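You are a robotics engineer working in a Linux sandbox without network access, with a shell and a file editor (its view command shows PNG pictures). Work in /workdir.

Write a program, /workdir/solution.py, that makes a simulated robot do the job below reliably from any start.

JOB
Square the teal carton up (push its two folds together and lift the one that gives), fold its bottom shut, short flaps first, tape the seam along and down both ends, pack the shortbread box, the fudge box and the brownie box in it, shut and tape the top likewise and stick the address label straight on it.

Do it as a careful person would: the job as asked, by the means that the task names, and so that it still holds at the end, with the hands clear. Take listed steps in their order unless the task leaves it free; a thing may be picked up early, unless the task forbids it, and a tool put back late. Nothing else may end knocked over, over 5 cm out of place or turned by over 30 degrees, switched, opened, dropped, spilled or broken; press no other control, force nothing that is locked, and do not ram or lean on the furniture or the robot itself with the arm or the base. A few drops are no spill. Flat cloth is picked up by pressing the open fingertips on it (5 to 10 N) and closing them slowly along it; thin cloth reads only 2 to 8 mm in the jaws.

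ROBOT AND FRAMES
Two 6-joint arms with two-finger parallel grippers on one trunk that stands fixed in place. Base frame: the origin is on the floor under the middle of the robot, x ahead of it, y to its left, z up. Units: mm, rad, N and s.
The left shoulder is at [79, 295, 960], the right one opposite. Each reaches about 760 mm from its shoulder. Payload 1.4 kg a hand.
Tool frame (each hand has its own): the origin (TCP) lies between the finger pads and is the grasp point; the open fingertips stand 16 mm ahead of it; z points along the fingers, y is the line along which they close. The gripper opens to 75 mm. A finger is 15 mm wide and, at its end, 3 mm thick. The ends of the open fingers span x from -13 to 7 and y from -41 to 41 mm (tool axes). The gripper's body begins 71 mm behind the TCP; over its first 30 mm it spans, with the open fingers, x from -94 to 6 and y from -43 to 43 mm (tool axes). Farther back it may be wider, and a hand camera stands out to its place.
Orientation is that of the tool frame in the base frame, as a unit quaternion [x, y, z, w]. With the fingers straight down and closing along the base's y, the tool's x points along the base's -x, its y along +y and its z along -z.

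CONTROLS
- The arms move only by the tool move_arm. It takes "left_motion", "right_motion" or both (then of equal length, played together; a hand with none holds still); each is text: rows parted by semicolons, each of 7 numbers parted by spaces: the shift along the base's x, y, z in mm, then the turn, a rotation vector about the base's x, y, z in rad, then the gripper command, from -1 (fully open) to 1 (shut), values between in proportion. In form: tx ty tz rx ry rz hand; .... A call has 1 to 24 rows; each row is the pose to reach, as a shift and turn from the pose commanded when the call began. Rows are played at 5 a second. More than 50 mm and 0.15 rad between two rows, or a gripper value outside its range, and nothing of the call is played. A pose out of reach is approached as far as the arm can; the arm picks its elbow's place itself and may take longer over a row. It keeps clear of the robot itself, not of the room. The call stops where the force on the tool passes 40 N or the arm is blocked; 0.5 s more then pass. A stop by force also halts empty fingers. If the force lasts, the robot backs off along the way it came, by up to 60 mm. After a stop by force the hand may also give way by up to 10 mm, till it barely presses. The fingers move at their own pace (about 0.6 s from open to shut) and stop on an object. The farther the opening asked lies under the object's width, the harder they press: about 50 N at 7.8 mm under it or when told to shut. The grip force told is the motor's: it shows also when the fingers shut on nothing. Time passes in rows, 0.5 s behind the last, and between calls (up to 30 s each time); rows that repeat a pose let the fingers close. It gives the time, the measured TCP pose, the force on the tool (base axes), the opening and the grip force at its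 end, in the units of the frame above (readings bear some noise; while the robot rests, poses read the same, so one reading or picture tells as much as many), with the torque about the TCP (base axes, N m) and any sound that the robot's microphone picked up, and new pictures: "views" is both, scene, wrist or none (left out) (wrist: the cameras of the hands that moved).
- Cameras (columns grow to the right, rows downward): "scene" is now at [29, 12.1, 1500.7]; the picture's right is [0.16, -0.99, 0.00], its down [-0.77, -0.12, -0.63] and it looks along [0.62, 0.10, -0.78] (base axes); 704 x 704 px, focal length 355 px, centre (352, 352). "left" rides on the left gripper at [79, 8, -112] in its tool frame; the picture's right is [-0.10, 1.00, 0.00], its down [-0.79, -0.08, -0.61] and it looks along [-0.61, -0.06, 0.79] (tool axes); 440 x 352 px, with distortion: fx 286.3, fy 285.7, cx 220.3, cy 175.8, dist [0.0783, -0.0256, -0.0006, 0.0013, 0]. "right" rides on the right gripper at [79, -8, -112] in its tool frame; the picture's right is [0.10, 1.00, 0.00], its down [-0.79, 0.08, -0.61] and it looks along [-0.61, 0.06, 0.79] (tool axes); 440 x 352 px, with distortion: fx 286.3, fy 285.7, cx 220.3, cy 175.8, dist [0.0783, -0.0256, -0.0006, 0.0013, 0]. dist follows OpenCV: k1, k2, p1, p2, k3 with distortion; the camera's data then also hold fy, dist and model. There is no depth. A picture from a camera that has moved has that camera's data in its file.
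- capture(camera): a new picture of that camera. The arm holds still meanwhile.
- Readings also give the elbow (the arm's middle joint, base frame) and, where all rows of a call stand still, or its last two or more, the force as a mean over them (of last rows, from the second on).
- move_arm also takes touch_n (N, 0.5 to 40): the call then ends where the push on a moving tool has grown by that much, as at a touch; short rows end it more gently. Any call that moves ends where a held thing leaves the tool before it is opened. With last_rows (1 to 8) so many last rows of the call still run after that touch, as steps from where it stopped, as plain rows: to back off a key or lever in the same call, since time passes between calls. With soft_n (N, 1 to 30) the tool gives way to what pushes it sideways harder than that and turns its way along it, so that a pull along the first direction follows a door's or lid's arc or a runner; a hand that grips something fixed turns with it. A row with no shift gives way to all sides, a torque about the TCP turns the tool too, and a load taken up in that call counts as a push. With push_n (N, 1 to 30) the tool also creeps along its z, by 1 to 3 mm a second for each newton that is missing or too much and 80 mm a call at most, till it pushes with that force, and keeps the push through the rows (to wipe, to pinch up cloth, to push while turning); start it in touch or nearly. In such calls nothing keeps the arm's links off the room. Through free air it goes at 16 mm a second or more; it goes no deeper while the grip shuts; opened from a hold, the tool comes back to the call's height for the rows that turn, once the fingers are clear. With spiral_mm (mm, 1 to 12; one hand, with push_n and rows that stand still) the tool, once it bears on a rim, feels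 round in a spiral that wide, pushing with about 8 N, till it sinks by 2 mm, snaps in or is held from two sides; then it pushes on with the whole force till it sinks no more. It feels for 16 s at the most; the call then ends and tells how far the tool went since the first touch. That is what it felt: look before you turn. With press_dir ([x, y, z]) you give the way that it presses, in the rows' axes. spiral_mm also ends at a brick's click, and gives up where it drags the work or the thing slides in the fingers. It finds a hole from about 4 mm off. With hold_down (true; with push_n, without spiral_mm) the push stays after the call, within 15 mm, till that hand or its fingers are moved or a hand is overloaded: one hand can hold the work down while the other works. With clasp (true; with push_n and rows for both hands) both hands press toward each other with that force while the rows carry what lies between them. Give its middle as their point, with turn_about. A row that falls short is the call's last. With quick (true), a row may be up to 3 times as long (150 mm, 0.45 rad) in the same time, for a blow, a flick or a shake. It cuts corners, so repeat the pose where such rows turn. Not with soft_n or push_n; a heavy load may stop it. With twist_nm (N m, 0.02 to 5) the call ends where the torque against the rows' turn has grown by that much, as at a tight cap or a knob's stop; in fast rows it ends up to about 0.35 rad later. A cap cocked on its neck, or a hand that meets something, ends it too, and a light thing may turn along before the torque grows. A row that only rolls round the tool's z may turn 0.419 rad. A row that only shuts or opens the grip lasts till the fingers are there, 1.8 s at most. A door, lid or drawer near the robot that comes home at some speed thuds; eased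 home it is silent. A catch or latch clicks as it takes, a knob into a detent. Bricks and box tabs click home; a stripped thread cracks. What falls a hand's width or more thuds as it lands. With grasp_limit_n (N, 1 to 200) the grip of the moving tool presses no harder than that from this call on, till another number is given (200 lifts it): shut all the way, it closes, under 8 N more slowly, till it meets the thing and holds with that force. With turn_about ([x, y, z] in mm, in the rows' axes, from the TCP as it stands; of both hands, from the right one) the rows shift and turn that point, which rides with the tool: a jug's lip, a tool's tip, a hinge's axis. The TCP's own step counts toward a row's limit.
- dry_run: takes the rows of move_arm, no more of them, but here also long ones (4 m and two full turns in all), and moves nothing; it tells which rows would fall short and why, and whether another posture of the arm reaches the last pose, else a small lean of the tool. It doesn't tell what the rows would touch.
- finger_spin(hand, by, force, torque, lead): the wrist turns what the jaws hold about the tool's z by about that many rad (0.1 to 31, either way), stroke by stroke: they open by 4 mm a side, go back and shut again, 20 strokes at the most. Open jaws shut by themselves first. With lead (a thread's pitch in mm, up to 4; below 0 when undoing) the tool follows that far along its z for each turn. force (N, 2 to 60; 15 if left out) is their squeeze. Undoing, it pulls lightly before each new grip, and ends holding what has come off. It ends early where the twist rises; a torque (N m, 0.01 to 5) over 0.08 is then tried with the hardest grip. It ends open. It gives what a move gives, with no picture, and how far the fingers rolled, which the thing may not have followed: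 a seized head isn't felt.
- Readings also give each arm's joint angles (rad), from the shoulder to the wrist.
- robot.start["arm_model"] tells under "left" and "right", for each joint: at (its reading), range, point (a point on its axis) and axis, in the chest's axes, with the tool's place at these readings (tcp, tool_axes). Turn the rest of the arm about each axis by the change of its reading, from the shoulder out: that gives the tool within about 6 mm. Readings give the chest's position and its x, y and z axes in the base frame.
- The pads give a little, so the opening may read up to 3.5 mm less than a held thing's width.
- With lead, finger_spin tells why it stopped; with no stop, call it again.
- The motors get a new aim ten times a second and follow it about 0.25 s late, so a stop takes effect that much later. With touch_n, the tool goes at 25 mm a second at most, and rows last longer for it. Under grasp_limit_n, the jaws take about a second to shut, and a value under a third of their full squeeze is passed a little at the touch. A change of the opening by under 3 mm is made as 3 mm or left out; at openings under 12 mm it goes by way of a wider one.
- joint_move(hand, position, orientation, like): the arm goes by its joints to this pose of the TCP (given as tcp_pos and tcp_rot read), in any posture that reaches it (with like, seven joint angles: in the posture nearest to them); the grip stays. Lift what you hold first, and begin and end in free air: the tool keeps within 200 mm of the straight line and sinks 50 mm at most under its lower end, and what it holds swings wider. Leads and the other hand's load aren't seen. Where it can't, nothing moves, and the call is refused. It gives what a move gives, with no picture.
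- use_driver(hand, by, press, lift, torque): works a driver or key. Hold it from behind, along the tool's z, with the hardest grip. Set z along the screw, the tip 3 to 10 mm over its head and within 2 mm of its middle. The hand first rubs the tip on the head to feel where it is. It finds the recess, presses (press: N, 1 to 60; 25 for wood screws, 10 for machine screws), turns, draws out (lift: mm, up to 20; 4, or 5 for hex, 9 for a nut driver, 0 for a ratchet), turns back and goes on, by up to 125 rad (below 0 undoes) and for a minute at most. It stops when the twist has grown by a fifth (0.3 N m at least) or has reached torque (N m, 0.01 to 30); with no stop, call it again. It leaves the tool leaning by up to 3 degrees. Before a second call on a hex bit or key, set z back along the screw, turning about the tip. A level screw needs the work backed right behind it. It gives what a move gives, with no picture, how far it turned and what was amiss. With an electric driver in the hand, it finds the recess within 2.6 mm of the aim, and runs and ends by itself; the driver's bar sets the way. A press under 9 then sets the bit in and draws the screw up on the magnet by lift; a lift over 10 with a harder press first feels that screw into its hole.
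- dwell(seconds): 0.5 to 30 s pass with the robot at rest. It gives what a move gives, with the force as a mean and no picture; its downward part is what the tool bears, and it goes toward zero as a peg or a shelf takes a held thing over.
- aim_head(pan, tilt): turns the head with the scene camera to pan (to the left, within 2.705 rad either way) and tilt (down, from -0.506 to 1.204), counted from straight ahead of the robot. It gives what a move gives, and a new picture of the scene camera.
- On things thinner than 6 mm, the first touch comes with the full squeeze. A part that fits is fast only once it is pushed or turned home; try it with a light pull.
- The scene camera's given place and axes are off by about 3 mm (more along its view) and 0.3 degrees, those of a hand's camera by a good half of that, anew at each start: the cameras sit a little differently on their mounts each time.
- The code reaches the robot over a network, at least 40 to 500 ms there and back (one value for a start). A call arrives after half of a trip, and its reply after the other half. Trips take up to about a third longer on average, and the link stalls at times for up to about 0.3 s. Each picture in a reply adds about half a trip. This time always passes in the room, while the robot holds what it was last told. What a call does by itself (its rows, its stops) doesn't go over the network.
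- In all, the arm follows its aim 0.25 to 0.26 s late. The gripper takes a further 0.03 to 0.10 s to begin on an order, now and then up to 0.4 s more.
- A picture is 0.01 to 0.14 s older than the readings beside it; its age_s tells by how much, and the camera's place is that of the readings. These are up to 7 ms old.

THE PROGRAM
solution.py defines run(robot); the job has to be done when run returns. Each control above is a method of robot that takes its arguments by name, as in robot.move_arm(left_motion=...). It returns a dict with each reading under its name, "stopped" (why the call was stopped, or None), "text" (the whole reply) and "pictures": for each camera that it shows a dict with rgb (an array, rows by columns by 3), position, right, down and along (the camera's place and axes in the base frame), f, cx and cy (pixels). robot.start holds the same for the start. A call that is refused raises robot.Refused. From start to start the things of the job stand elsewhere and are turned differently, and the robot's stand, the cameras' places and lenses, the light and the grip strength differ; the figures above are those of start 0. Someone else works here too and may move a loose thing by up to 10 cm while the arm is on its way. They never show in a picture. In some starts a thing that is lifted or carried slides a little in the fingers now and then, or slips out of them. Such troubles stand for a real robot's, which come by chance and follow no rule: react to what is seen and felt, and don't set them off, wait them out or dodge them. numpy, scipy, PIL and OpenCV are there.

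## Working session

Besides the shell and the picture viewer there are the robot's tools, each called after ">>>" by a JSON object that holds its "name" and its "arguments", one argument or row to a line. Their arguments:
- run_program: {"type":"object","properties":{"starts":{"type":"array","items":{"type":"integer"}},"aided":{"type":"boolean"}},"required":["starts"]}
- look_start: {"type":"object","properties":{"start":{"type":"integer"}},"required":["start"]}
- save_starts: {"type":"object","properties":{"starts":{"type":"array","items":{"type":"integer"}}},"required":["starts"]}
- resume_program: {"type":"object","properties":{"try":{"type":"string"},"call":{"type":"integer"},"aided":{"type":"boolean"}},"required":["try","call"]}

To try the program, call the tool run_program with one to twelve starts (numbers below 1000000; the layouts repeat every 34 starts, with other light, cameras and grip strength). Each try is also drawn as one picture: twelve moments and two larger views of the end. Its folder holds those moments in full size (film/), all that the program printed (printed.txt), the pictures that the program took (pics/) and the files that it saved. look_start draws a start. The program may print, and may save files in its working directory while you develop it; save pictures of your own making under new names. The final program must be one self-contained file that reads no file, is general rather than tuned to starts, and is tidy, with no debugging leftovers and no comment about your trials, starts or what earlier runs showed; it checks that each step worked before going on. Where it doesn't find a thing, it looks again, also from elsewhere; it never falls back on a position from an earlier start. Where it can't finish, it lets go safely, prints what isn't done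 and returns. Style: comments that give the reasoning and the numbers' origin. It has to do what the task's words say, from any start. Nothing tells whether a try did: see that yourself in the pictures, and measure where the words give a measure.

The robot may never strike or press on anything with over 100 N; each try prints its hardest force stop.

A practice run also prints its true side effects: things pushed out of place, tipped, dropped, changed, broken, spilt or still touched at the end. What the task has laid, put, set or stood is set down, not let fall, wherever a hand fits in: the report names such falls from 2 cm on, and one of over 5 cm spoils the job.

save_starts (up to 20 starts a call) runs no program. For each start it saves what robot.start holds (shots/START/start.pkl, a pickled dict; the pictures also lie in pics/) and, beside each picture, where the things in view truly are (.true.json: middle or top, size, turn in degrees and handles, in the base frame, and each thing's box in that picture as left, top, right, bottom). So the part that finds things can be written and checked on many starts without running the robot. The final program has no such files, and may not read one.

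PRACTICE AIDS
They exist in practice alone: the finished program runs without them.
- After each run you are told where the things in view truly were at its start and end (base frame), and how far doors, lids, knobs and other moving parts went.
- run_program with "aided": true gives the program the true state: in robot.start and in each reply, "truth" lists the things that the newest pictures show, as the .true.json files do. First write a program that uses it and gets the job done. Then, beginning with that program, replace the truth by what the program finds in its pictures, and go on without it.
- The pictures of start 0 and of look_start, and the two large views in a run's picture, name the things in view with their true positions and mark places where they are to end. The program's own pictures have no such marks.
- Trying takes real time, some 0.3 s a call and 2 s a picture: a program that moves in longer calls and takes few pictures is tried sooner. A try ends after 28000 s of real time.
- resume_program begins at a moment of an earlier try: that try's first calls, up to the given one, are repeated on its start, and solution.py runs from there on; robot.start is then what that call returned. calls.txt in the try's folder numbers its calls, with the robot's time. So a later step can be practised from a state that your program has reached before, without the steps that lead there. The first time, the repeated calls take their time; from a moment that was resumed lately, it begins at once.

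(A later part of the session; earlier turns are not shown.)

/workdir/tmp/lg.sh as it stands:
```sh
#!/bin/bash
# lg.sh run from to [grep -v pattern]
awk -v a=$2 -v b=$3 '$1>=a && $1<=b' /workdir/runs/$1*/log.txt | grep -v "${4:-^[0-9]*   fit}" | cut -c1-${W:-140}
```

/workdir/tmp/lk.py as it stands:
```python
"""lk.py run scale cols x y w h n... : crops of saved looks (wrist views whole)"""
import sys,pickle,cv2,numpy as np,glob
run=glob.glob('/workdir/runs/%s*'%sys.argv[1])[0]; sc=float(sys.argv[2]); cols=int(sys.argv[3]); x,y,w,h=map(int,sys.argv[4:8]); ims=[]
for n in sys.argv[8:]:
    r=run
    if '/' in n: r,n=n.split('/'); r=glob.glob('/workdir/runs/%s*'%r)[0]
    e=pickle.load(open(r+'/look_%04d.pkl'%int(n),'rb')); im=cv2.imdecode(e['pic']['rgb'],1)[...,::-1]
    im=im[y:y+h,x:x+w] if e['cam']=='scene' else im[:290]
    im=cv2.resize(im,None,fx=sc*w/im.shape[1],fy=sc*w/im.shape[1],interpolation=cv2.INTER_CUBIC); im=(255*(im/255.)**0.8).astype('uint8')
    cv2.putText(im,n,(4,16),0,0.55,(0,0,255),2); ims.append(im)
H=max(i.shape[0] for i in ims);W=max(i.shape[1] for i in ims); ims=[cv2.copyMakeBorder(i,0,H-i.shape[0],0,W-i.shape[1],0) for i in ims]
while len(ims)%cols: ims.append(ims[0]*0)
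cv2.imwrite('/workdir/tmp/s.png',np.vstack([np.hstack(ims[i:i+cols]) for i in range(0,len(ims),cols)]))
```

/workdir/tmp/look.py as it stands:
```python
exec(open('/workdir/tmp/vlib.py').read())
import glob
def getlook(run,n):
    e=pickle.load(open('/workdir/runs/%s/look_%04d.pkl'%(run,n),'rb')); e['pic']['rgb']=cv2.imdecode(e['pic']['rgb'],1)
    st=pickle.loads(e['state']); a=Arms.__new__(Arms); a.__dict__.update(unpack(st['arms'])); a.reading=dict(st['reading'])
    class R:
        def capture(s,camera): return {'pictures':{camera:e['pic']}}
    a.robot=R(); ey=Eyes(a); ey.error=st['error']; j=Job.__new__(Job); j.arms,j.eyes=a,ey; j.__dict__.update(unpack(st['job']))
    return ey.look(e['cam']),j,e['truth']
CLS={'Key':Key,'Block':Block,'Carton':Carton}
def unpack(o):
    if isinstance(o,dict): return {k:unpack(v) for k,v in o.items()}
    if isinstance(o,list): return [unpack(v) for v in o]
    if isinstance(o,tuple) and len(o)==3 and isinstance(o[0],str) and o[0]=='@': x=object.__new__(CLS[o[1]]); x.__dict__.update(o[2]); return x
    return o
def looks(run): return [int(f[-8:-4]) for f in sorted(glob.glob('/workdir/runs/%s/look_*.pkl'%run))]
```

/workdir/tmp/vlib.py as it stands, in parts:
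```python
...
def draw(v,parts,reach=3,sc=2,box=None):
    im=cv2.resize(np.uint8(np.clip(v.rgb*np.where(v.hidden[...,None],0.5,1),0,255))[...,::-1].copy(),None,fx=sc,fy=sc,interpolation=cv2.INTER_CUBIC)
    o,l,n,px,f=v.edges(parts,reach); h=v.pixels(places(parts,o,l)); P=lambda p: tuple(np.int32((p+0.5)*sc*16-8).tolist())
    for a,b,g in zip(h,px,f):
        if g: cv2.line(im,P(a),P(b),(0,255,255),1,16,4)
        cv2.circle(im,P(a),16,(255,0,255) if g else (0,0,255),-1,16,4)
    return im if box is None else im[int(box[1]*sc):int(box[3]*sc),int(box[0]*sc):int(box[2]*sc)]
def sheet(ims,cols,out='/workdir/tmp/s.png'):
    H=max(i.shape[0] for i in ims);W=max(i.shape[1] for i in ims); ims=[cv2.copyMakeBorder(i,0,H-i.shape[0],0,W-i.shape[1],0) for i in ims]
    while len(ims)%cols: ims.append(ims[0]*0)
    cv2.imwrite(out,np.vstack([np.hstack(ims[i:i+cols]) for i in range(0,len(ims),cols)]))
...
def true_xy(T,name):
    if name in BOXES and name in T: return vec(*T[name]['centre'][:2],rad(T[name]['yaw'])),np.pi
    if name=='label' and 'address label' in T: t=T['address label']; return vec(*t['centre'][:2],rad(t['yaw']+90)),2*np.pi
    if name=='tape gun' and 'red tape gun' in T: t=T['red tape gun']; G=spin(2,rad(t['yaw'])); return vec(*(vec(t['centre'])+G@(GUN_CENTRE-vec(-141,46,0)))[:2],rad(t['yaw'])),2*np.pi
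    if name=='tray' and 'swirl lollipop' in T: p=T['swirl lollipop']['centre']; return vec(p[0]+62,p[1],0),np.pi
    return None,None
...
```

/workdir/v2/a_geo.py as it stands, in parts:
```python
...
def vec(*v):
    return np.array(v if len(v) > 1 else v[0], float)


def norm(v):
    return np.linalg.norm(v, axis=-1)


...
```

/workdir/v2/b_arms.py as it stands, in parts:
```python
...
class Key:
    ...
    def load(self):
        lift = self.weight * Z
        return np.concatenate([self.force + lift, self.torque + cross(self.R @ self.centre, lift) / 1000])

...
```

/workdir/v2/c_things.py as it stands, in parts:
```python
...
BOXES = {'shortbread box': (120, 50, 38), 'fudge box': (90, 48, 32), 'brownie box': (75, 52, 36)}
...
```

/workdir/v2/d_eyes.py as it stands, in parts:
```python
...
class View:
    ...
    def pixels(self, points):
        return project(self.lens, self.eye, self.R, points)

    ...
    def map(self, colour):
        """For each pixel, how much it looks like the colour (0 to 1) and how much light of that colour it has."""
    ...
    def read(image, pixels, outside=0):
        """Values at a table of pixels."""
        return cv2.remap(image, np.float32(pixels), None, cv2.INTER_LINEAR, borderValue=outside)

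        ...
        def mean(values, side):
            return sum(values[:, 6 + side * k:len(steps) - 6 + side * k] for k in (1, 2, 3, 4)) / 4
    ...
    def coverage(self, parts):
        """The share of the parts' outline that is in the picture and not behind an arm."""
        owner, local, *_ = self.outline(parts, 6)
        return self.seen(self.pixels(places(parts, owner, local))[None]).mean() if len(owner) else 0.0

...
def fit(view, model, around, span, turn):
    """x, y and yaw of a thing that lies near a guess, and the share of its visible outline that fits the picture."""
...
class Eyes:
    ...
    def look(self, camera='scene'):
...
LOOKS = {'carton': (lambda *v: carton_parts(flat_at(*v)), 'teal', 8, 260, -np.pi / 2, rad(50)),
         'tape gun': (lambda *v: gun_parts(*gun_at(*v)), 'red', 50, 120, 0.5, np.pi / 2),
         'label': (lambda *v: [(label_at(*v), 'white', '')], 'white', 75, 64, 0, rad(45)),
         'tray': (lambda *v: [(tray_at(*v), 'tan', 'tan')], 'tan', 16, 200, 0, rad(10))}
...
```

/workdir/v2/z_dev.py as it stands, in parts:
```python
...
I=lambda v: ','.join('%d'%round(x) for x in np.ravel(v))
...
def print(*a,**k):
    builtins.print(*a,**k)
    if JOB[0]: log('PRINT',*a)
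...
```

>>> {"name": "run_program", "arguments": {
  "starts": [24,11,8,13],
  "aided": true
}}

```text
start 24: the program ran to its end; ended at 867 s after 318 calls; force stops 0; side effects: none; picture: runs/081_start24/film.png
truly, at the start (base frame, mm): teal carton middle [475.0, -55.0, 742.0], turned -90.0 degrees; shortbread box middle [335.0, 226.0, 759.0], turned 105.0 degrees; teal carton inside top [430.0, -55.0, 818.0], turned -90.0 degrees; fudge box middle [483.0, 241.0, 756.0], turned 157.0 degrees; brownie box middle [641.0, -105.0, 758.0], turned -86.0 degrees; address label middle [593.0, 195.0, 815.0], turned -90.0 degrees; teal carton back bottom flap middle [386.0, -205.0, 751.0], turned to 0.0 degrees (shut 90.0, open 0.0); teal carton front bottom flap middle [386.0, -55.0, 742.0], turned to 0.0 degrees (shut 90.0, open 0.0); teal carton left bottom flap middle [390.0, -25.0, 748.0], turned to 0.0 degrees (shut 90.0, open 0.0); teal carton back wall middle [475.0, -205.0, 751.0], turned to 178.0 degrees (shut 90.0, open 0.0); swirl lollipop middle [448.0, 408.0, 779.0], turned -90.0 degrees; peppermint stick middle [401.0, 408.0, 772.0], turned 0.0 degrees; teal carton left wall middle [475.0, -25.0, 748.0], turned to 2.0 degrees (shut 90.0, open 0.0); teal carton back top flap middle [564.0, -205.0, 751.0], turned to 0.0 degrees (shut 90.0, open 0.0); green-dotted tree biscuit middle [555.0, 386.0, 783.0], turned 0.0 degrees; label feeder middle [631.0, 195.0, 777.0], turned -90.0 degrees
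truly, at the end (base frame, mm): teal carton right top flap middle [450.0, -178.0, 818.0], turned to 1.4 degrees (shut 90.0, open 0.0); teal carton right wall middle [473.0, -96.0, 819.0], turned to 89.7 degrees (shut 90.0, open 0.0); teal carton back top flap middle [551.0, -211.0, 895.0], turned to 1.3 degrees (shut 90.0, open 0.0); teal carton back wall middle [575.0, -125.0, 895.0], turned to 90.3 degrees (shut 90.0, open 0.0); teal carton right bottom flap middle [522.0, -61.0, 819.0], turned to 90.0 degrees (shut 90.0, open 0.0); teal carton back bottom flap middle [589.0, -77.0, 857.0], turned to 90.2 degrees (shut 90.0, open 0.0); red tape gun middle [446.0, -434.0, 769.0], turned 52.0 degrees; carton leaflet middle [791.0, -80.0, 873.0], turned -90.0 degrees
truly, parts that move: teal carton back bottom flap turns from 90 (shut) to 0 (open) degrees: 0 at the start, -57.1 to 90.3 on the way, 90.2 at the end; teal carton front bottom flap turns from 90 (shut) to 0 (open) degrees: 0 at the start, 0 to 90.3 on the way, 90.3 at the end; teal carton left bottom flap turns from 90 (shut) to 0 (open) degrees: 0 at the start, 0 to 140.8 on the way, 90 at the end; teal carton back wall turns from 90 (shut) to 0 (open) degrees: 178 at the start, 45 to 178 on the way, 90.3 at the end; teal carton left wall turns from 90 (shut) to 0 (open) degrees: 2 at the start, 2 to 135 on the way, 89.7 at the end; teal carton back top flap turns from 90 (shut) to 0 (open) degrees: 0 at the start, -5.9 to 1.4 on the way, 1.3 at the end; teal carton left top flap turns from 90 (shut) to 0 (open) degrees: 0 at the start, -0.2 to 0.4 on the way, -0 at the end; teal carton front top flap turns from 90 (shut) to 0 (open) degrees: 0 at the start, 0 to 2.9 on the way, 1.2 at the end
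trying again: the brownie box has moved
trying again: the flap is not in the jaws
trying again: the flap is not in the jaws
trying again: the flap is not in the jaws
TROUBLE Trouble('the flap is not in the jaws') [('turn_over', 2305), ('quarter_turn', 2301), ('stand_upright', 2287), ('grip_flap', 2075), ('hold', 1765)]
1:78 2:94 3:135 4:195 5:255

start 11: the program ran to its end; ended at 947 s after 345 calls; force stops 0; side effects: oc shortbread is still touched; picture: runs/081_start11/film.png
truly, at the start (base frame, mm): teal carton middle [329.0, -72.0, 742.0], turned -82.0 degrees; shortbread box middle [334.0, 248.0, 759.0], turned 162.0 degrees; teal carton inside top [285.0, -78.0, 818.0], turned -82.0 degrees; fudge box middle [319.0, 116.0, 756.0], turned -28.0 degrees; brownie box middle [558.0, 38.0, 758.0], turned -93.0 degrees; address label middle [509.0, 215.0, 815.0], turned -81.0 degrees; swirl lollipop middle [348.0, 468.0, 779.0], turned -90.0 degrees; swirl lollipop middle [348.0, 408.0, 779.0], turned -90.0 degrees; peppermint stick middle [301.0, 408.0, 772.0], turned 0.0 degrees; gingerbread roof middle [455.0, 474.0, 792.0], turned 0.0 degrees; gingerbread roof middle [455.0, 430.0, 792.0], turned 0.0 degrees; biscuit holder middle [410.0, 408.0, 755.0], turned -90.0 degrees; teal carton left bottom flap middle [241.0, -54.0, 748.0], turned to 0.0 degrees (shut 90.0, open 0.0); green-dotted tree biscuit middle [455.0, 386.0, 783.0], turned 0.0 degrees; teal carton front bottom flap middle [242.0, -84.0, 742.0], turned to 0.0 degrees (shut 90.0, open 0.0); grooved board middle [430.0, 680.0, 748.0], turned -90.0 degrees
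truly, at the end (base frame, mm): teal carton middle [401.0, -134.0, 792.0], turned 131.0 degrees; shortbread box middle [276.0, -66.0, 804.0], turned -117.0 degrees; fudge box middle [290.0, 157.0, 756.0], turned -41.0 degrees; brownie box middle [378.0, 154.0, 758.0], turned -180.0 degrees; teal carton right wall middle [388.0, -3.0, 792.0], turned to 89.8 degrees (shut 90.0, open 0.0); teal carton right top flap middle [388.0, -2.0, 877.0], turned to -1.2 degrees (shut 90.0, open 0.0); teal carton front top flap middle [402.0, -134.0, 881.0], turned to 1.1 degrees (shut 90.0, open 0.0); teal carton front bottom flap middle [430.0, -109.0, 742.0], turned to 90.2 degrees (shut 90.0, open 0.0)
truly, parts that move: teal carton left bottom flap turns from 90 (shut) to 0 (open) degrees: 0 at the start, 0 to 141.3 on the way, 89.9 at the end; teal carton front bottom flap turns from 90 (shut) to 0 (open) degrees: 0 at the start, 0 to 90.3 on the way, 90.2 at the end; teal carton left wall turns from 90 (shut) to 0 (open) degrees: 2 at the start, 2 to 135 on the way, 89.8 at the end; teal carton left top flap turns from 90 (shut) to 0 (open) degrees: 0 at the start, 0 to 2.5 on the way, 1.3 at the end; teal carton front top flap turns from 90 (shut) to 0 (open) degrees: 0 at the start, 0 to 2.5 on the way, 1.1 at the end; teal carton back wall turns from 90 (shut) to 0 (open) degrees: 178 at the start, 45 to 178 on the way, 90.2 at the end; teal carton back bottom flap turns from 90 (shut) to 0 (open) degrees: 0 at the start, -58.1 to 90.3 on the way, 90.2 at the end; teal carton back top flap turns from 90 (shut) to 0 (open) degrees: 0 at the start, -9.4 to 1 on the way, -0.1 at the end
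trying again: the shortbread box is not in the jaws
trying again: no clear way for the arm
trying again: no clear way for the arm
TROUBLE Trouble('no clear way for the arm') [('pack', 2331), ('pack_box', 2315), ('relay', 1932), ('travel', 522)]
1:78 2:105 3:147 4:201 5:264 6:295

start 8: the program ran to its end; ended at 575 s after 196 calls; force stops 0; side effects: none; picture: runs/081_start8/film.png
truly, at the start (base frame, mm): shortbread box middle [404.0, 90.0, 759.0], turned 107.0 degrees; teal carton inside top [480.0, -155.0, 818.0], turned -90.0 degrees; fudge box middle [537.0, 12.0, 756.0], turned 176.0 degrees; brownie box middle [710.0, -120.0, 758.0], turned -90.0 degrees; address label middle [643.0, 95.0, 815.0], turned -90.0 degrees; teal carton back bottom flap middle [436.0, -305.0, 751.0], turned to 0.0 degrees (shut 90.0, open 0.0); teal carton front bottom flap middle [436.0, -155.0, 742.0], turned to 0.0 degrees (shut 90.0, open 0.0); teal carton left bottom flap middle [440.0, -125.0, 748.0], turned to 0.0 degrees (shut 90.0, open 0.0); swirl lollipop middle [498.0, 368.0, 779.0], turned -90.0 degrees; peppermint stick middle [451.0, 308.0, 772.0], turned 0.0 degrees; swirl lollipop middle [498.0, 308.0, 779.0], turned -90.0 degrees; teal carton back wall middle [525.0, -305.0, 751.0], turned to 178.0 degrees (shut 90.0, open 0.0); teal carton left wall middle [525.0, -125.0, 748.0], turned to 2.0 degrees (shut 90.0, open 0.0); gingerbread roof middle [605.0, 374.0, 792.0], turned 0.0 degrees; biscuit holder middle [560.0, 308.0, 755.0], turned -90.0 degrees; teal carton back top flap middle [614.0, -305.0, 751.0], turned to 0.0 degrees (shut 90.0, open 0.0)
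truly, at the end (base frame, mm): teal carton middle [545.0, -75.0, 866.0], turned 132.0 degrees; shortbread box middle [402.0, 124.0, 759.0], turned 121.0 degrees; teal carton inside top [487.0, -126.0, 911.0], turned 132.0 degrees; fudge box middle [380.0, -478.0, 756.0], turned 80.0 degrees; brownie box middle [517.0, 107.0, 758.0], turned -98.0 degrees; address label middle [643.0, 95.0, 815.0], turned -90.0 degrees; teal carton right bottom flap middle [411.0, -39.0, 951.0], turned to -0.0 degrees (shut 90.0, open 0.0); teal carton back bottom flap middle [403.0, -176.0, 949.0], turned to -32.4 degrees (shut 90.0, open 0.0); teal carton right wall middle [411.0, -39.0, 866.0], turned to 82.7 degrees (shut 90.0, open 0.0); teal carton back wall middle [418.0, -163.0, 866.0], turned to 97.3 degrees (shut 90.0, open 0.0); teal carton front bottom flap middle [545.0, -75.0, 955.0], turned to 0.0 degrees (shut 90.0, open 0.0); teal carton left bottom flap middle [552.0, -199.0, 951.0], turned to 0.2 degrees (shut 90.0, open 0.0); teal carton right top flap middle [411.0, -39.0, 782.0], turned to -0.0 degrees (shut 90.0, open 0.0); teal carton left wall middle [552.0, -199.0, 866.0], turned to 82.7 degrees (shut 90.0, open 0.0); teal carton front top flap middle [544.0, -76.0, 778.0], turned to 1.0 degrees (shut 90.0, open 0.0); teal carton left top flap middle [552.0, -199.0, 782.0], turned to 0.0 degrees (shut 90.0, open 0.0)
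truly, parts that move: teal carton back bottom flap turns from 90 (shut) to 0 (open) degrees: 0 at the start, -58.3 to 0.5 on the way, -32.4 at the end; teal carton front bottom flap turns from 90 (shut) to 0 (open) degrees: 0 at the start, 0 to 0 on the way, 0 at the end; teal carton left bottom flap turns from 90 (shut) to 0 (open) degrees: 0 at the start, 0 to 0.3 on the way, 0.2 at the end; teal carton back wall turns from 90 (shut) to 0 (open) degrees: 178 at the start, 45 to 178 on the way, 97.3 at the end; teal carton left wall turns from 90 (shut) to 0 (open) degrees: 2 at the start, 2 to 135 on the way, 82.7 at the end; teal carton back top flap turns from 90 (shut) to 0 (open) degrees: 0 at the start, -5.1 to 0 on the way, -0.5 at the end; teal carton left top flap turns from 90 (shut) to 0 (open) degrees: 0 at the start, 0 to 0 on the way, 0 at the end; teal carton front top flap turns from 90 (shut) to 0 (open) degrees: 0 at the start, 0 to 2.1 on the way, 1 at the end
trying again: the carton has moved
trying again: the carton has moved
trying again: the carton has moved
TROUBLE Trouble('the carton has moved') [('fold', 2129), ('bend', 2093), ('grip_flap', 2073), ('carton_unmoved', 1831)]
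1:76 2:128 3:171

start 13: the program ran to its end; ended at 444 s after 177 calls; force stops 0; side effects: none; picture: runs/081_start13/film.png
truly, at the start (base frame, mm): teal carton middle [375.0, -205.0, 742.0], turned -90.0 degrees; shortbread box middle [329.0, 86.0, 759.0], turned -27.0 degrees; teal carton inside top [330.0, -205.0, 818.0], turned -90.0 degrees; fudge box middle [404.0, -41.0, 756.0], turned -17.0 degrees; brownie box middle [560.0, -170.0, 758.0], turned -90.0 degrees; address label middle [493.0, 45.0, 815.0], turned -90.0 degrees; teal carton front bottom flap middle [286.0, -205.0, 742.0], turned to 0.0 degrees (shut 90.0, open 0.0); teal carton left bottom flap middle [290.0, -175.0, 748.0], turned to 0.0 degrees (shut 90.0, open 0.0); teal carton left wall middle [375.0, -175.0, 748.0], turned to 2.0 degrees (shut 90.0, open 0.0); teal carton back bottom flap middle [286.0, -355.0, 751.0], turned to 0.0 degrees (shut 90.0, open 0.0); teal carton back wall middle [375.0, -355.0, 751.0], turned to 178.0 degrees (shut 90.0, open 0.0); swirl lollipop middle [348.0, 258.0, 779.0], turned -90.0 degrees; peppermint stick middle [301.0, 258.0, 772.0], turned 0.0 degrees; teal carton left top flap middle [460.0, -175.0, 748.0], turned to 0.0 degrees (shut 90.0, open 0.0); teal carton front top flap middle [464.0, -205.0, 742.0], turned to 0.0 degrees (shut 90.0, open 0.0); red-dotted tree biscuit middle [455.0, 192.0, 779.0], turned 0.0 degrees
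truly, at the end (base frame, mm): teal carton middle [375.0, -205.0, 742.0], turned -90.0 degrees; shortbread box middle [329.0, 86.0, 759.0], turned -27.0 degrees; teal carton inside top [330.0, -205.0, 818.0], turned -90.0 degrees; fudge box middle [258.0, -5.0, 756.0], turned 81.0 degrees; brownie box middle [240.0, -518.0, 758.0], turned -178.0 degrees; address label middle [493.0, 45.0, 815.0], turned -90.0 degrees; red tape gun middle [404.0, -578.0, 769.0], turned 5.0 degrees; teal carton back top flap middle [464.0, -355.0, 751.0], turned to 0.0 degrees (shut 90.0, open 0.0); teal carton back wall middle [375.0, -355.0, 751.0], turned to 178.0 degrees (shut 90.0, open 0.0); teal carton back bottom flap middle [286.0, -355.0, 751.0], turned to 0.0 degrees (shut 90.0, open 0.0); teal carton front top flap middle [464.0, -205.0, 742.0], turned to 0.0 degrees (shut 90.0, open 0.0); carton leaflet middle [691.0, -231.0, 873.0], turned -90.0 degrees; teal carton left top flap middle [460.0, -175.0, 748.0], turned to 0.0 degrees (shut 90.0, open 0.0); teal carton left wall middle [375.0, -175.0, 748.0], turned to 2.0 degrees (shut 90.0, open 0.0); teal carton front bottom flap middle [286.0, -205.0, 742.0], turned to 0.0 degrees (shut 90.0, open 0.0); teal carton left bottom flap middle [290.0, -175.0, 748.0], turned to 0.0 degrees (shut 90.0, open 0.0)
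truly, parts that move: teal carton front bottom flap turns from 90 (shut) to 0 (open) degrees: 0 at the start, 0 to 0 on the way, 0 at the end; teal carton left bottom flap turns from 90 (shut) to 0 (open) degrees: 0 at the start, 0 to 0 on the way, 0 at the end; teal carton left wall turns from 90 (shut) to 0 (open) degrees: 2 at the start, 2 to 2 on the way, 2 at the end; teal carton back bottom flap turns from 90 (shut) to 0 (open) degrees: 0 at the start, 0 to 0 on the way, 0 at the end; teal carton back wall turns from 90 (shut) to 0 (open) degrees: 178 at the start, 178 to 178 on the way, 178 at the end; teal carton left top flap turns from 90 (shut) to 0 (open) degrees: 0 at the start, 0 to 0 on the way, 0 at the end; teal carton front top flap turns from 90 (shut) to 0 (open) degrees: 0 at the start, 0 to 0 on the way, 0 at the end; teal carton back top flap turns from 90 (shut) to 0 (open) degrees: 0 at the start, 0 to 0 on the way, 0 at the end
trying again: the fudge box has moved
trying again: the fudge box has moved
trying again: the fudge box has moved
trying again: the brownie box has moved
TROUBLE Trouble('the brownie box was not found') [('make_room', 1970), ('locate', 1805)]
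1:103
```

```bash
cd /workdir; W=135 tmp/lg.sh 081_start24 255 330 XXX | head -32; echo; W=135 tmp/lg.sh 081_start11 264 400 XXX | head -64
```

```text
255   carton 30 0.82 483,-125 y-44 t1 s90 f90,90,90,90 true 488,-120 y-44 t1 s90 f90,90,90,90
255 ===== 5 turn the carton over 686.8
255 LAY_DOWN
255    plan_lay_down 52,53,89,29,85,29,35,102,13,89,140,35
258   carton 12 0.93 484,-127 y-43 t1 s90 f90,90,90,90 true 487,-119 y-45 t1 s90 f90,90,90,90
265   carton 90 0.47 462,-138 y-44 t1 s90 f90,90,90,90 true 442,-158 y-44 t1 s90 f90,90,90,90
265   carton 90 0.71 487,-108 y-44 t2 s90 f90,90,90,90 true 495,-103 y-44 t2 s90 f90,90,90,90
271   carton 30 0.68 486,-108 y-44 t2 s90 f90,90,90,90 true 495,-103 y-44 t2 s90 f90,90,90,90
271 tumbled 486,-108 y-44 t2 s90 f90,90,90,90
271 STAND_UPRIGHT
271    plan_upright ('left', '36,16,101,15,125,56,51,115,111,26', array([57.15, -1.25,  0.19]))
274   carton 12 0.62 486,-108 y-43 t2 s90 f90,90,90,90 true 495,-103 y-44 t2 s90 f90,90,90,90
275   hold flap 0.0
275 PRINT trying again: the flap is not in the jaws
275 LET_GO
279   carton 90 0.78 518,-120 y-34 t2 s90 f90,90,90,90 true 518,-120 y-34 t2 s90 f90,90,90,90
279   carton 90 0.68 497,-151 y-35 t3 s90 f-3,0,0,14 true 497,-151 y-35 t3 s90 f-3,0,0,14
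285   carton 30 0.76 518,-120 y-34 t2 s90 f90,90,90,90 true 524,-112 y-34 t2 s90 f90,90,90,90
285 tumbled 518,-120 y-34 t2 s90 f90,90,90,90
285 STAND_UPRIGHT
285    plan_upright ('left', '57,15,94,18,125,70,53,108,110,21', array([84.  , -1.3 ,  0.24]))
288   carton 12 0.80 517,-119 y-34 t2 s90 f90,90,90,90 true 524,-112 y-35 t2 s90 f90,90,90,90
289   hold flap 0.0
289 PRINT trying again: the flap is not in the jaws
289 LET_GO
293   carton 90 0.88 537,-124 y-28 t2 s90 f90,90,90,90 true 543,-117 y-28 t2 s90 f90,90,90,90
293   carton 90 0.60 513,-168 y-29 t3 s90 f-14,0,0,13 true 506,-184 y-29 t3 s90 f-14,0,0,13
299   carton 30 0.82 536,-124 y-28 t2 s90 f90,90,90,90 true 543,-117 y-28 t2 s90 f90,90,90,90
299 tumbled 536,-124 y-28 t2 s90 f90,90,90,90
299 STAND_UPRIGHT
299    plan_upright ('left', '21,12,132,18,125,27,34,170,113,27', array([84.  , -0.91,  0.18]))
302   carton 12 0.81 537,-124 y-28 t2 s90 f90,90,90,90 true 543,-117 y-29 t2 s90 f90,90,90,90

264   carton 30 0.95 469,-96 y-50 t1 s90 f90,90,90,90 true 474,-97 y-50 t1 s90 f90,90,90,90
264 ===== 5 turn the carton over 715.5
264 LAY_DOWN
264    plan_lay_down 42,41,120,27,96,33,34,105,17,86,142,37
266   carton 12 0.92 468,-95 y-50 t1 s90 f90,90,90,90 true 474,-97 y-50 t1 s90 f90,90,90,90
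273   carton 90 0.85 469,-70 y-61 t1 s90 f90,90,90,90 true 448,-87 y-61 t1 s90 f90,90,90,90
273   carton 90 0.95 508,-49 y-61 t2 s90 f90,90,90,90 true 515,-50 y-61 t2 s90 f90,90,90,90
279   carton 30 0.94 508,-49 y-62 t2 s90 f90,90,90,90 true 515,-50 y-62 t2 s90 f90,90,90,90
279 tumbled 508,-49 y-62 t2 s90 f90,90,90,90
279 STAND_UPRIGHT
279    plan_upright ('left', '49,34,127,42,125,66,62,178,115,30', array([20.  , -0.78,  0.15]))
282   carton 12 0.94 508,-49 y-61 t2 s90 f90,90,90,90 true 515,-50 y-61 t2 s90 f90,90,90,90
283   hold flap 2.8
285   hold flap 2.8
289   carton 90 0.47 486,-58 y-43 t2 s90 f90,90,90,90 true 401,-134 y-43 t2 s90 f90,90,90,90
289   carton 90 0.82 454,-83 y-48 t3 s90 f3,1,2,5 true 458,-83 y-48 t3 s90 f3,1,2,5
295   carton 30 0.87 454,-83 y-48 t3 s90 f3,1,4,6 true 458,-83 y-48 t3 s90 f3,1,4,6
295 tumbled 454,-83 y-48 t3 s90 f3,1,4,6
295 ===== 6 pack the boxes 806.5
295 CENTRE
295 PACK_BOX shortbread box
295    plan_pack ((1, 1), '-128,-15,42,125,38,86,57,125,30')
295 RELAY shortbread box
295    plan_relay (79, 'left', -1, [9.06, 0.16, -0.38, 0.08], '258,19,759')
297   fit left 20 320,249,-18 1.00 0.94
297 again left shortbread box 320,249,-18 true 334,248,759,162,0
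299   hold shortbread box 50.4
300   hold shortbread box 50.4
302   hold shortbread box 50.1
304 again left shortbread box 260,19,60 true 271,19,759,-120,0
304    plan_pack ((-1, 1), '30,36,50,125,36,92,61,125,40')
308   fit right 20 264,13,60 1.00 1.00
308 again right shortbread box 264,13,60 true 271,10,759,-120,0
310   hold shortbread box 0.3
310 PRINT trying again: the shortbread box is not in the jaws
310 LET_GO
314   carton 30 0.82 454,-83 y-48 t3 s90 f3,0,3,6 true 458,-83 y-48 t3 s90 f3,0,3,6
317   fit right 30 266,-75,62 1.00 0.94
317 locate shortbread box 266,-75,62 true 272,-75,759,-119,0
317 PACK_BOX shortbread box
317    plan_pack ((-1, 1), '49,-2,49,125,35,89,60,125,35')
317 RELAY shortbread box
317    plan_relay (81, 'right', -1, [-16.46, -0.87, 0.0, 0.0], '518,-421,759')
319   fit right 20 263,-75,62 1.00 0.67
319 again right shortbread box 263,-75,62 true 272,-75,759,-119,0
321   hold shortbread box 49.3
322   hold shortbread box 49.3
322 PRINT trying again: no clear way for the arm
322 LET_GO
325   carton 30 0.91 454,-83 y-49 t3 s90 f3,1,6,6 true 458,-83 y-48 t3 s90 f3,1,6,6
328   fit right 30 268,-70,63 1.00 0.91
328 locate shortbread box 268,-70,63 true 274,-71,759,-117,0
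328 PACK_BOX shortbread box
328    plan_pack ((-1, 1), '43,-1,48,125,39,94,60,125,37')
328 RELAY shortbread box
328    plan_relay (84, 'right', -1, [-10.64, -0.87, 0.0, 0.0], '518,-421,759')
330   fit right 20 265,-70,63 1.00 0.72
330 again right shortbread box 265,-70,63 true 274,-71,759,-117,0
332   hold shortbread box 49.3
333   hold shortbread box 49.3
333 PRINT trying again: no clear way for the arm
333 LET_GO
336   carton 30 0.85 454,-83 y-49 t3 s90 f3,1,9,6 true 458,-83 y-48 t3 s90 f3,1,9,6
339   fit right 30 268,-67,64 1.00 1.00
```

```bash
cd /workdir; W=135 tmp/lg.sh 081_start8 76 200 XXX | grep -v "  fit\|hold fudge" | awk '$1<112 || $1>160' | head -50; echo; W=135 tmp/lg.sh 081_start13 28 400 XXX | head -56
```

```text
76   carton 12 0.97 522,-238 y-90 t0 s2 f0,0,0,0 true 525,-230 y-90 t0 s2 f0,0,0,0
76 calib 522,-239 y-91 t0 s2 f0,0,0,0 true 524,-230 y-91 t0 s2 f0,0,0,0 100,100,99,100,100,97,100,100,52,99,100,97,100,100,42,99,98 [ 0
76 ===== 1 make room 209.9
76 RELAY fudge box
76    plan_relay (73, 'right', -1, [-7.14, -0.58, 0.0, 0.0], '384,-483,756')
78 again right fudge box 539,3,-5 true 537,12,756,176,0
85 again right fudge box 374,-486,-100 true 380,-478,756,80,0
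85 SLIDE_FLAT
87   carton 12 0.95 523,-238 y-90 t0 s2 f0,0,0,0 true 525,-230 y-90 t0 s2 f0,0,0,0
92   carton 30 0.99 475,-213 y-91 t0 s2 f0,0,0,0 true 477,-206 y-91 t0 s2 f0,0,0,0
92 RELAY shortbread box
92    plan_relay (76, 'left', -1, [-0.52, -0.1, 0.0, 0.0], '404,117,759')
95 again left shortbread box 405,83,-74 true 404,90,759,107,0
97   hold shortbread box 49.3
98   hold shortbread box 49.3
100   hold shortbread box 49.3
102 again left shortbread box 403,120,-60 true 402,124,759,121,0
102 RELAY brownie box
102    plan_relay None
102 DRAW_NEARER brownie box
102    plan_rake ('right', array([0.15, 0.58]), '22,19,25,103,17,25')
103       left goal 187,583,1025 miss -4,1,1 1,0,0 F 0,0,0 w 0.3
104       right goal 725,-134,827 miss 1,2,2 0,0,0 F 0,0,0 w 20.4
105 again right brownie box 705,-135,-88 true 710,-120,758,-90,0
107       right goal 705,-134,827 miss -4,-3,-9 0,1,0 F 0,0,0 w 20.4
108       right goal 187,-583,1025 miss -1,2,-2 0,0,0 F 0,0,0 w 0.0
110       right goal 629,-121,914 miss 1,-2,3 0,0,0 F 0,0,0 w 0.0
111 locate brownie box 709,-129,-92 true 708,-120,758,-91,0
111 RELAY brownie box
111    plan_relay None
111 DRAW_NEARER brownie box
111    plan_rake ('right', array([0.15, 0.59]), '27,25,27,103,18,26')
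165   hold flap 2.8
165 STAND
171   carton 30 0.59 514,-122 y-51 t1 s90 f-35,-3,4,2 true 520,-126 y-51 t1 s90 f-35,-3,4,2
171   carton 140 0.49 521,-134 y-50 t1 s90 f-33,-1,2,9 true 522,-128 y-49 t1 s90 f-33,-1,2,9
171 ===== 3 fold the bottom 501.9
171 CENTRE
173   carton 12 0.58 518,-130 y-54 t1 s90 f-33,-4,3,8 true 515,-120 y-50 t1 s83 f-32,0,0,0
174   hold flap 2.5
178   carton 30 0.54 484,-125 y-51 t1 s90 f-34,-2,4,6 true 485,-123 y-51 t1 s90 f-34,-2,4,6
178   carton 140 0.62 481,-123 y-50 t1 s90 f-34,-6,4,5 true 486,-124 y-50 t1 s90 f-34,-6,4,5
178 BEND left
178    plan_bend ('right', '50,107,228,35,114,33')
180   carton 12 0.76 478,-134 y-56 t1 s90 f-34,-5,4,5 true 482,-119 y-48 t1 s83 f-32,0,0,0
180 PRINT trying again: the carton has moved
180 LET_GO
183   carton 30 0.65 481,-123 y-50 t1 s90 f-34,-6,4,4 true 486,-124 y-50 t1 s90 f-34,-6,4,4
183 BEND left
183    plan_bend ('right', '50,107,228,35,114,33')

28   carton 12 1.00 370,-273 y-90 t0 s2 f0,0,0,0 true 375,-280 y-90 t0 s2 f0,0,0,0
28 calib 368,-279 y-89 t0 s2 f0,0,0,0 true 375,-280 y-90 t0 s2 f0,0,0,0 100,100,100,69,100,99,91,100,100 [ 0.8  0.2 -0.8] [ 0.4 -0.1  0
32   fit left 30 483,49,1 1.00 0.95
32 locate label 483,49,1 true 493,45,815,0
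37   fit left 30 452,205,12 0.11 0.93
40   fit right 30 423,-604,-54 0.25 0.76
42   fit right 30 345,193,-1 0.29 0.83
44   fit right 30 342,89,-27 0.56 0.76
48   fit left 30 317,88,-26 1.00 0.93
48 locate shortbread box 317,88,-26 true 329,86,759,-27,0
53   fit right 30 335,-619,5 0.32 1.00
55   fit right 30 272,-649,-84 0.67 0.69
58   fit right 30 304,-617,7 0.53 0.74
60   fit right 30 300,-626,6 0.38 0.96
62   fit right 30 296,-599,-142 0.10 0.89
66   fit right 30 400,-40,-16 1.00 0.89
66 locate fudge box 400,-40,-16 true 404,-41,756,-17,0
70   fit right 30 554,-168,-89 0.63 0.93
73   fit right 30 559,-166,-90 0.77 0.91
73 locate brownie box 559,-166,-90 true 560,-170,758,-90,0
78   fit right 30 413,-580,4 0.79 0.99
78 locate tape gun 413,-580,4 true 410,-578,769,5
103   carton 12 1.00 369,-277 y-90 t0 s2 f0,0,0,0 true 375,-280 y-90 t0 s2 f0,0,0,0
103 calib 368,-280 y-90 t0 s2 f0,0,0,0 true 375,-280 y-90 t0 s2 f0,0,0,0 100,99,98,98,99,76,97,98,100,99,98,100,100,100,100,96,100 [ 0.
103 ===== 1 make room 250.3
103 RELAY fudge box
103    plan_relay (75, 'right', -1, [-2.45, -0.6, 0.0, 0.0], '254,0,756')
105   fit right 20 381,-32,-17 0.33 0.61
105 PRINT trying again: the fudge box has moved
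105 LET_GO
110   fit right 30 368,-9,71 0.33 0.54
113   fit left 30 341,-18,-18 1.00 1.00
113 locate fudge box 341,-18,-18 true 348,-21,756,-17,0
113 RELAY fudge box
113    plan_relay (65, 'right', -1, [-6.24, -0.52, 0.2, 0.0], '254,0,756')
116   fit right 20 345,-19,-17 0.38 0.73
116 PRINT trying again: the fudge box has moved
116 LET_GO
121   fit left 30 341,-18,-17 1.00 1.00
121 locate fudge box 341,-18,-17 true 348,-21,756,-17,0
121 RELAY fudge box
121    plan_relay (66, 'right', -1, [-6.24, -0.52, 0.2, 0.0], '254,0,756')
124   fit right 20 344,-19,-16 0.37 0.72
124 PRINT trying again: the fudge box has moved
124 LET_GO
129   fit left 30 342,-19,-17 1.00 1.00
129 locate fudge box 342,-19,-17 true 348,-21,756,-17,0
129 RELAY fudge box
129    plan_relay (66, 'right', -1, [-0.52, -0.14, 0.0, 0.0], '254,0,756')
132   fit right 20 344,-20,-17 1.00 0.91
132 again right fudge box 344,-20,-17 true 348,-21,756,-17,0
134   hold fudge box 46.9
135   hold fudge box 46.9
137   hold fudge box 46.9
139 again right fudge box 253,-2,80 true 258,-5,756,81,0
139 RELAY brownie box
```

```bash
cd /workdir; W=135 tmp/lg.sh 081_start13 139 400 XXX | grep -v goal | head -40; grep -h "carton 12.* t1 " runs/0{77,79,81}*/log.txt | grep -v "f[-0-9]*,90" | awk '{print $1,$4,$8,$9,"|",$(NF-1),$NF}' | awk '{printf "%s; ", $0}' | cut -c1-1500
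```

```text
139 again right fudge box 253,-2,80 true 258,-5,756,81,0
139 RELAY brownie box
139    plan_relay (37, 'right', 1, [-7.91, -0.7, -0.38, 0.08], '234,-520,758')
141   fit right 20 557,-172,-92 0.69 0.68
141 again right brownie box 557,-172,-92 true 560,-170,758,-90,0
143   hold brownie box 53.0
144   hold brownie box 52.6
146   hold brownie box 51.4
148 PRINT trying again: the brownie box has moved
148 LET_GO
153   fit right 30 222,-539,91 0.63 0.75
156   fit right 30 233,-520,-178 0.54 0.78
158   fit right 30 240,-525,182 0.39 0.85
176 PRINT TROUBLE Trouble('the brownie box was not found') [('make_room', 1970), ('locate', 1805)]
176 PRINT 1:103
187 0.82 s90 f-28,-3,4,4 | s90 f-26,0,0,0; 196 0.73 s90 f-27,26,4,6 | s88 f-26,26,0,0; 205 0.82 s90 f-28,23,5,27 | s89 f-26,25,0,24; 155 0.93 s90 f-31,-5,3,6 | s89 f-32,0,0,0; 164 0.86 s90 f-32,20,4,6 | s89 f-32,25,0,0; 173 0.94 s90 f-31,19,3,31 | s90 f-31,25,0,26; 203 0.82 s90 f-33,21,3,30 | s89 f-32,60,-1,88; 145 0.84 s90 f-35,-2,3,4 | s90 f-26,0,0,0; 154 0.80 s90 f-35,24,3,5 | s89 f-26,25,0,0; 163 0.86 s90 f-36,24,4,27 | s88 f-26,25,0,25; 135 0.91 s90 f-31,-5,3,6 | s89 f-32,0,0,0; 144 0.77 s90 f-32,22,4,6 | s88 f-32,26,0,0; 153 0.91 s90 f-32,20,4,29 | s89 f-32,26,0,25; 149 0.97 s90 f-30,-2,2,4 | s90 f-32,0,0,0; 158 0.91 s90 f-32,22,3,5 | s89 f-32,25,0,0; 167 0.93 s90 f-32,22,3,28 | s89 f-32,25,0,25; 137 0.96 s90 f-29,-5,3,6 | s89 f-31,0,0,0; 146 0.83 s90 f-32,18,4,6 | s88 f-31,25,0,0; 155 0.93 s90 f-32,18,4,30 | s90 f-31,25,0,25; 173 0.58 s90 f-33,-4,3,8 | s83 f-32,0,0,0; 180 0.76 s90 f-34,-5,4,5 | s83 f-32,0,0,0; 185 0.79 s90 f-34,-4,4,4 | s83 f-32,0,0,0; 190 0.71 s90 f-34,-4,4,4 | s83 f-32,0,0,0; 195 0.75 s90 f-34,-5,4,3 | s83 f-32,0,0,0; 
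```

```bash
cd /workdir; python3 tmp/lk.py 081_start13 1 3 0 0 440 352 148 153 156 158 105 116
```

```text
(no output)
```

View /workdir/tmp/s.png

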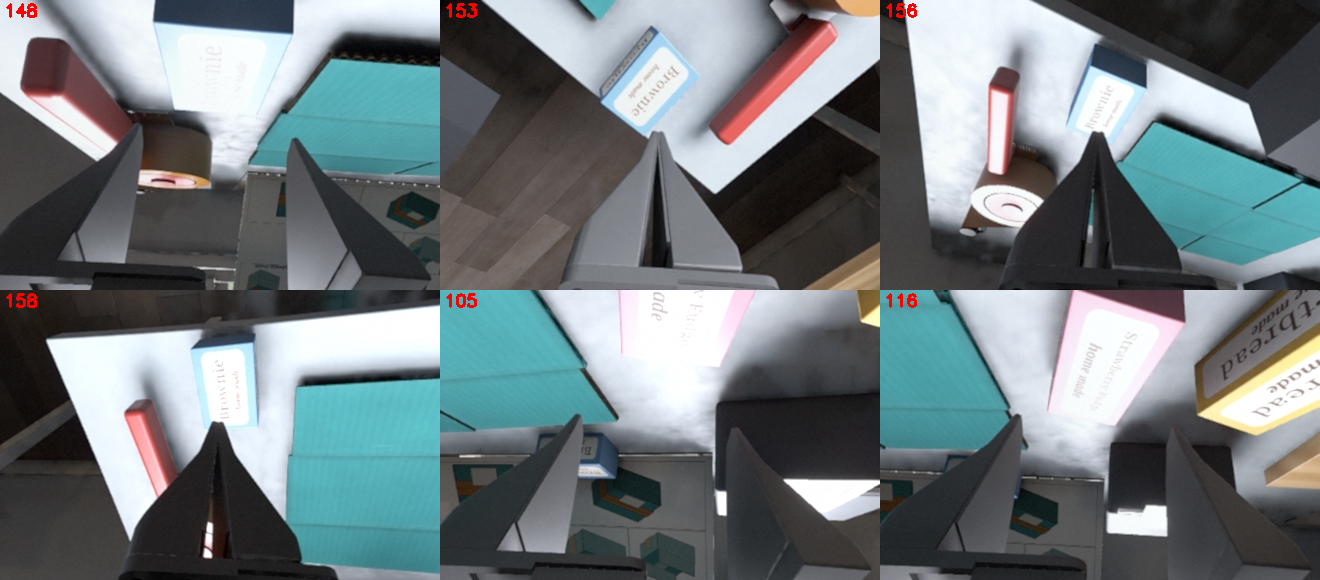

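```bash
cd /workdir; cat > tmp/t1.py <<'E'
exec(open('/workdir/tmp/look.py').read())
ims=[]
for n,name,p in ((148,'brownie box',(236,-518,0.03)),(153,'brownie box',(236,-518,0.03)),(158,'brownie box',(236,-518,0.03)),(116,'fudge box',(344,-19,-.3))):
    v,j,T=getlook('081_start13',n); m=LOOKS[name][0]
    q,s=fit(v,m,vec(p),20,0.15); print(n,I(q*(1,1,57.3)),s)
    c=np.int32(v.pixels(vec(*p[:2],770))); x0,y0=np.clip(c[0]-90,0,260),np.clip(c[1]-70,0,200); box=(x0,y0,x0+180,y0+140)
    a=draw(v,m(*q),4,2,box); like,light=v.map(LOOKS[name][1])
    g=lambda im: cv2.cvtColor(cv2.resize(np.uint8(np.clip(im,0,255))[y0:y0+140,x0:x0+180],None,fx=2,fy=2),cv2.COLOR_GRAY2BGR)
    ims+=[a,g(like*255),g(light*3)]
sheet(ims,3)
E
OMP_NUM_THREADS=1 python3 tmp/t1.py
```

```text
148 235,-519,2 0.11940298507462686
153 233,-527,2 0.58
158 240,-527,2 0.2391304347826087
116 345,-19,-16 0.38095238095238093
```

View /workdir/tmp/s.png

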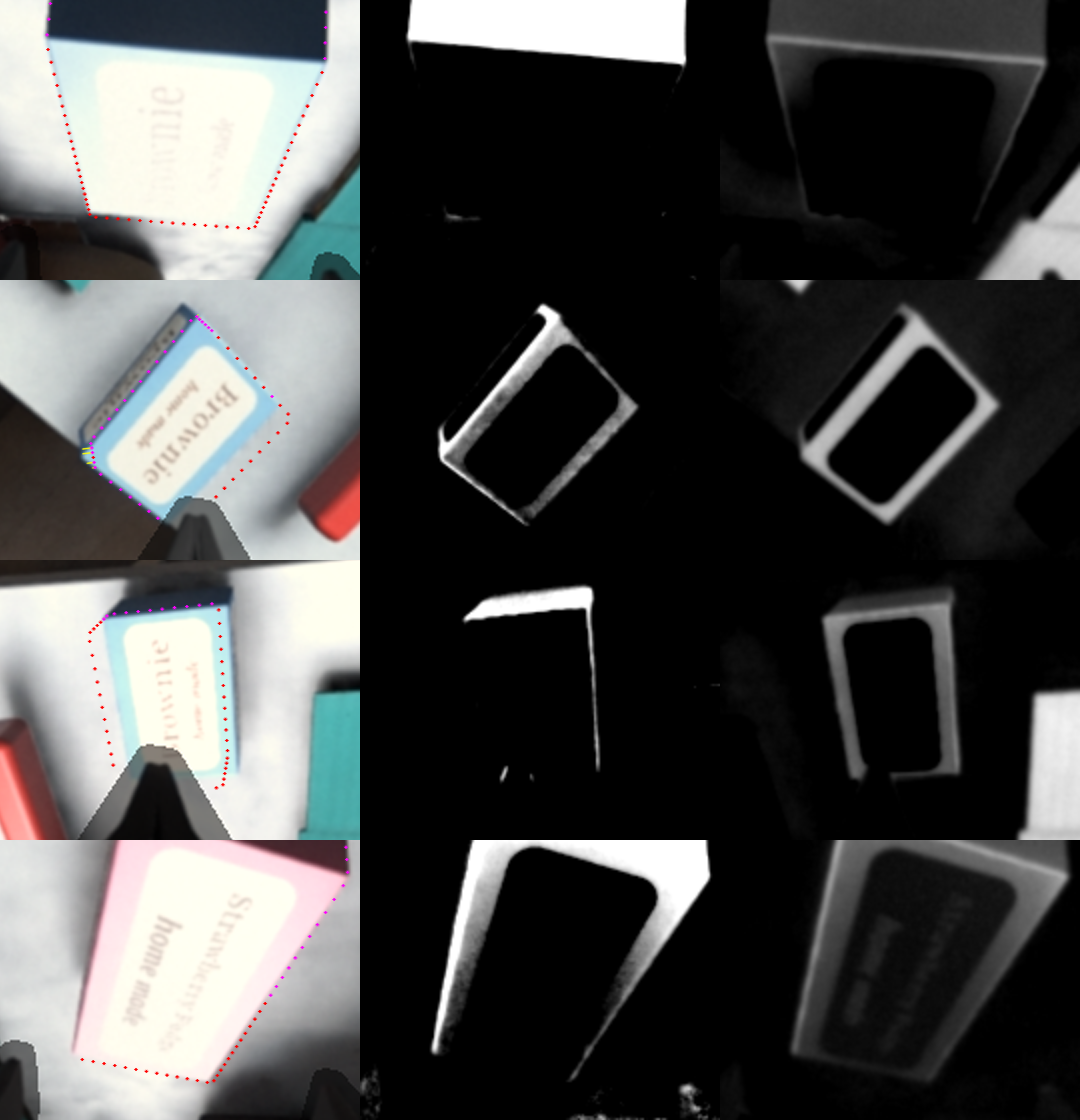

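```bash
cd /workdir; cat > tmp/ev.py <<'E'
"""ev.py part nparts: fit boxes/label/gun in all saved wrist looks"""
exec(open('/workdir/tmp/look.py').read())
import sys,os
part,parts=int(sys.argv[1]),int(sys.argv[2]); F='/workdir/tmp/cases.pkl'
if not os.path.exists(F):
    cases=[]
    for run in [r.split('/')[-1] for r in sorted(glob.glob('/workdir/runs/*_start*')) if r.split('/')[-1][:3] in sys.argv[3:]]:
        for n in looks(run):
            v,j,T=getlook(run,n)
            if v.camera=='scene' or not np.any(j.arms.zero['left']): continue
            for name in (*BOXES,'label','tape gun'):
                t=true_xy(T,name)
                if not t or name in BOXES and T[name]['centre'][2]>762: continue
                d=norm(vec(*t[0][:2],770)-v.eye)
                if d<400 and (vec(*t[0][:2],770)-v.eye)@v.R[:,2]>0.75*d and v.coverage(LOOKS[name][0](*t[0]))>0.6 and not(j.c.turns and d>300): cases.append((run,n,name))
    pickle.dump(cases,open(F,'wb')); print(len(cases)); sys.exit()
out={}
for i,(run,n,name) in list(enumerate(pickle.load(open(F,'rb'))))[part::parts]:
    v,j,T=getlook(run,n); t,per=true_xy(T,name); rng=np.random.default_rng(i)
    p,s=fit(v,LOOKS[name][0],t+rng.uniform(-1,1,3)*(12,12,0.1)-(5,0,0),30,0.3)
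    out[run,n,name]=(s,p-t)
pickle.dump(out,open('/workdir/tmp/ev%d.pkl'%part,'wb'))
E
cat > tmp/ev.sh <<'E'
cd /workdir; export OMP_NUM_THREADS=1; python3 tmp/ev.py 0 2 & python3 tmp/ev.py 1 2; wait
python3 - <<'P'
import pickle,numpy as np
o={}; [o.update(pickle.load(open('/workdir/tmp/ev%d.pkl'%i,'rb'))) for i in (0,1)]
for name in sorted({k[2] for k in o}):
    row=[]
    for st in sorted({k[0].split('_')[1] for k in o}):
        V=[v for k,v in o.items() if k[2]==name and k[0].endswith(st)]
        if not V: continue
        s=np.array([v[0] for v in V]); e=np.array([v[1] for v in V]); e=e-np.median(e,0)
        row.append('%s n%d s%.2f <.5:%d off:%d'%(st[5:],len(V),s.mean(),(s<.5).sum(),((np.hypot(e[:,0],e[:,1])>9)|(abs(e[:,2])>0.08)).sum()))
    print(name[:5],' | '.join(row))
P
E
chmod +x tmp/ev.sh; rm -f tmp/cases.pkl; time OMP_NUM_THREADS=1 python3 tmp/ev.py 0 1 079 081; time tmp/ev.sh
```

```text
0Traceback (most recent call last):
  File "/workdir/tmp/ev.py", line 14, in <module>
    d=norm(vec(*t[0][:2],770)-v.eye)
                ~~~~^^^^
TypeError: 'NoneType' object is not subscriptable

real	0m0.774s
user	0m0.679s
sys	0m0.074s
Traceback (most recent call last):
  File "<stdin>", line 2, in <module>
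FileNotFoundError: [Errno 2] No such file or directory: '/workdir/tmp/ev0.pkl'

real	0m0.720s
user	0m1.135s
sys	0m0.134s
```

```bash
cd /workdir; sed -i 's/if not t or name/if t[0] is None or name/' tmp/ev.py; rm -f tmp/cases.pkl; time OMP_NUM_THREADS=1 python3 tmp/ev.py 0 1 079 081; time tmp/ev.sh
```

```text
186
brown 11 n8 s0.85 <.5:0 off:0 | 13 n14 s0.72 <.5:1 off:1 | 24 n8 s0.61 <.5:2 off:3 | 8 n30 s0.97 <.5:0 off:0
fudge 11 n6 s1.00 <.5:0 off:0 | 13 n21 s0.88 <.5:2 off:2 | 24 n7 s0.86 <.5:1 off:0 | 8 n11 s0.87 <.5:0 off:1
label 11 n3 s0.87 <.5:0 off:1 | 13 n14 s0.82 <.5:3 off:2 | 24 n4 s0.96 <.5:0 off:0 | 8 n2 s0.97 <.5:0 off:0
short 11 n11 s0.97 <.5:0 off:0 | 13 n16 s0.86 <.5:0 off:4 | 24 n2 s1.00 <.5:0 off:0 | 8 n6 s0.99 <.5:0 off:0
tape  11 n5 s0.79 <.5:0 off:2 | 13 n13 s0.64 <.5:2 off:0 | 24 n3 s0.70 <.5:0 off:1 | 8 n2 s0.77 <.5:0 off:0
real	0m12.103s
user	0m11.708s
sys	0m0.282s

real	0m7.906s
user	0m14.750s
sys	0m0.476s
```

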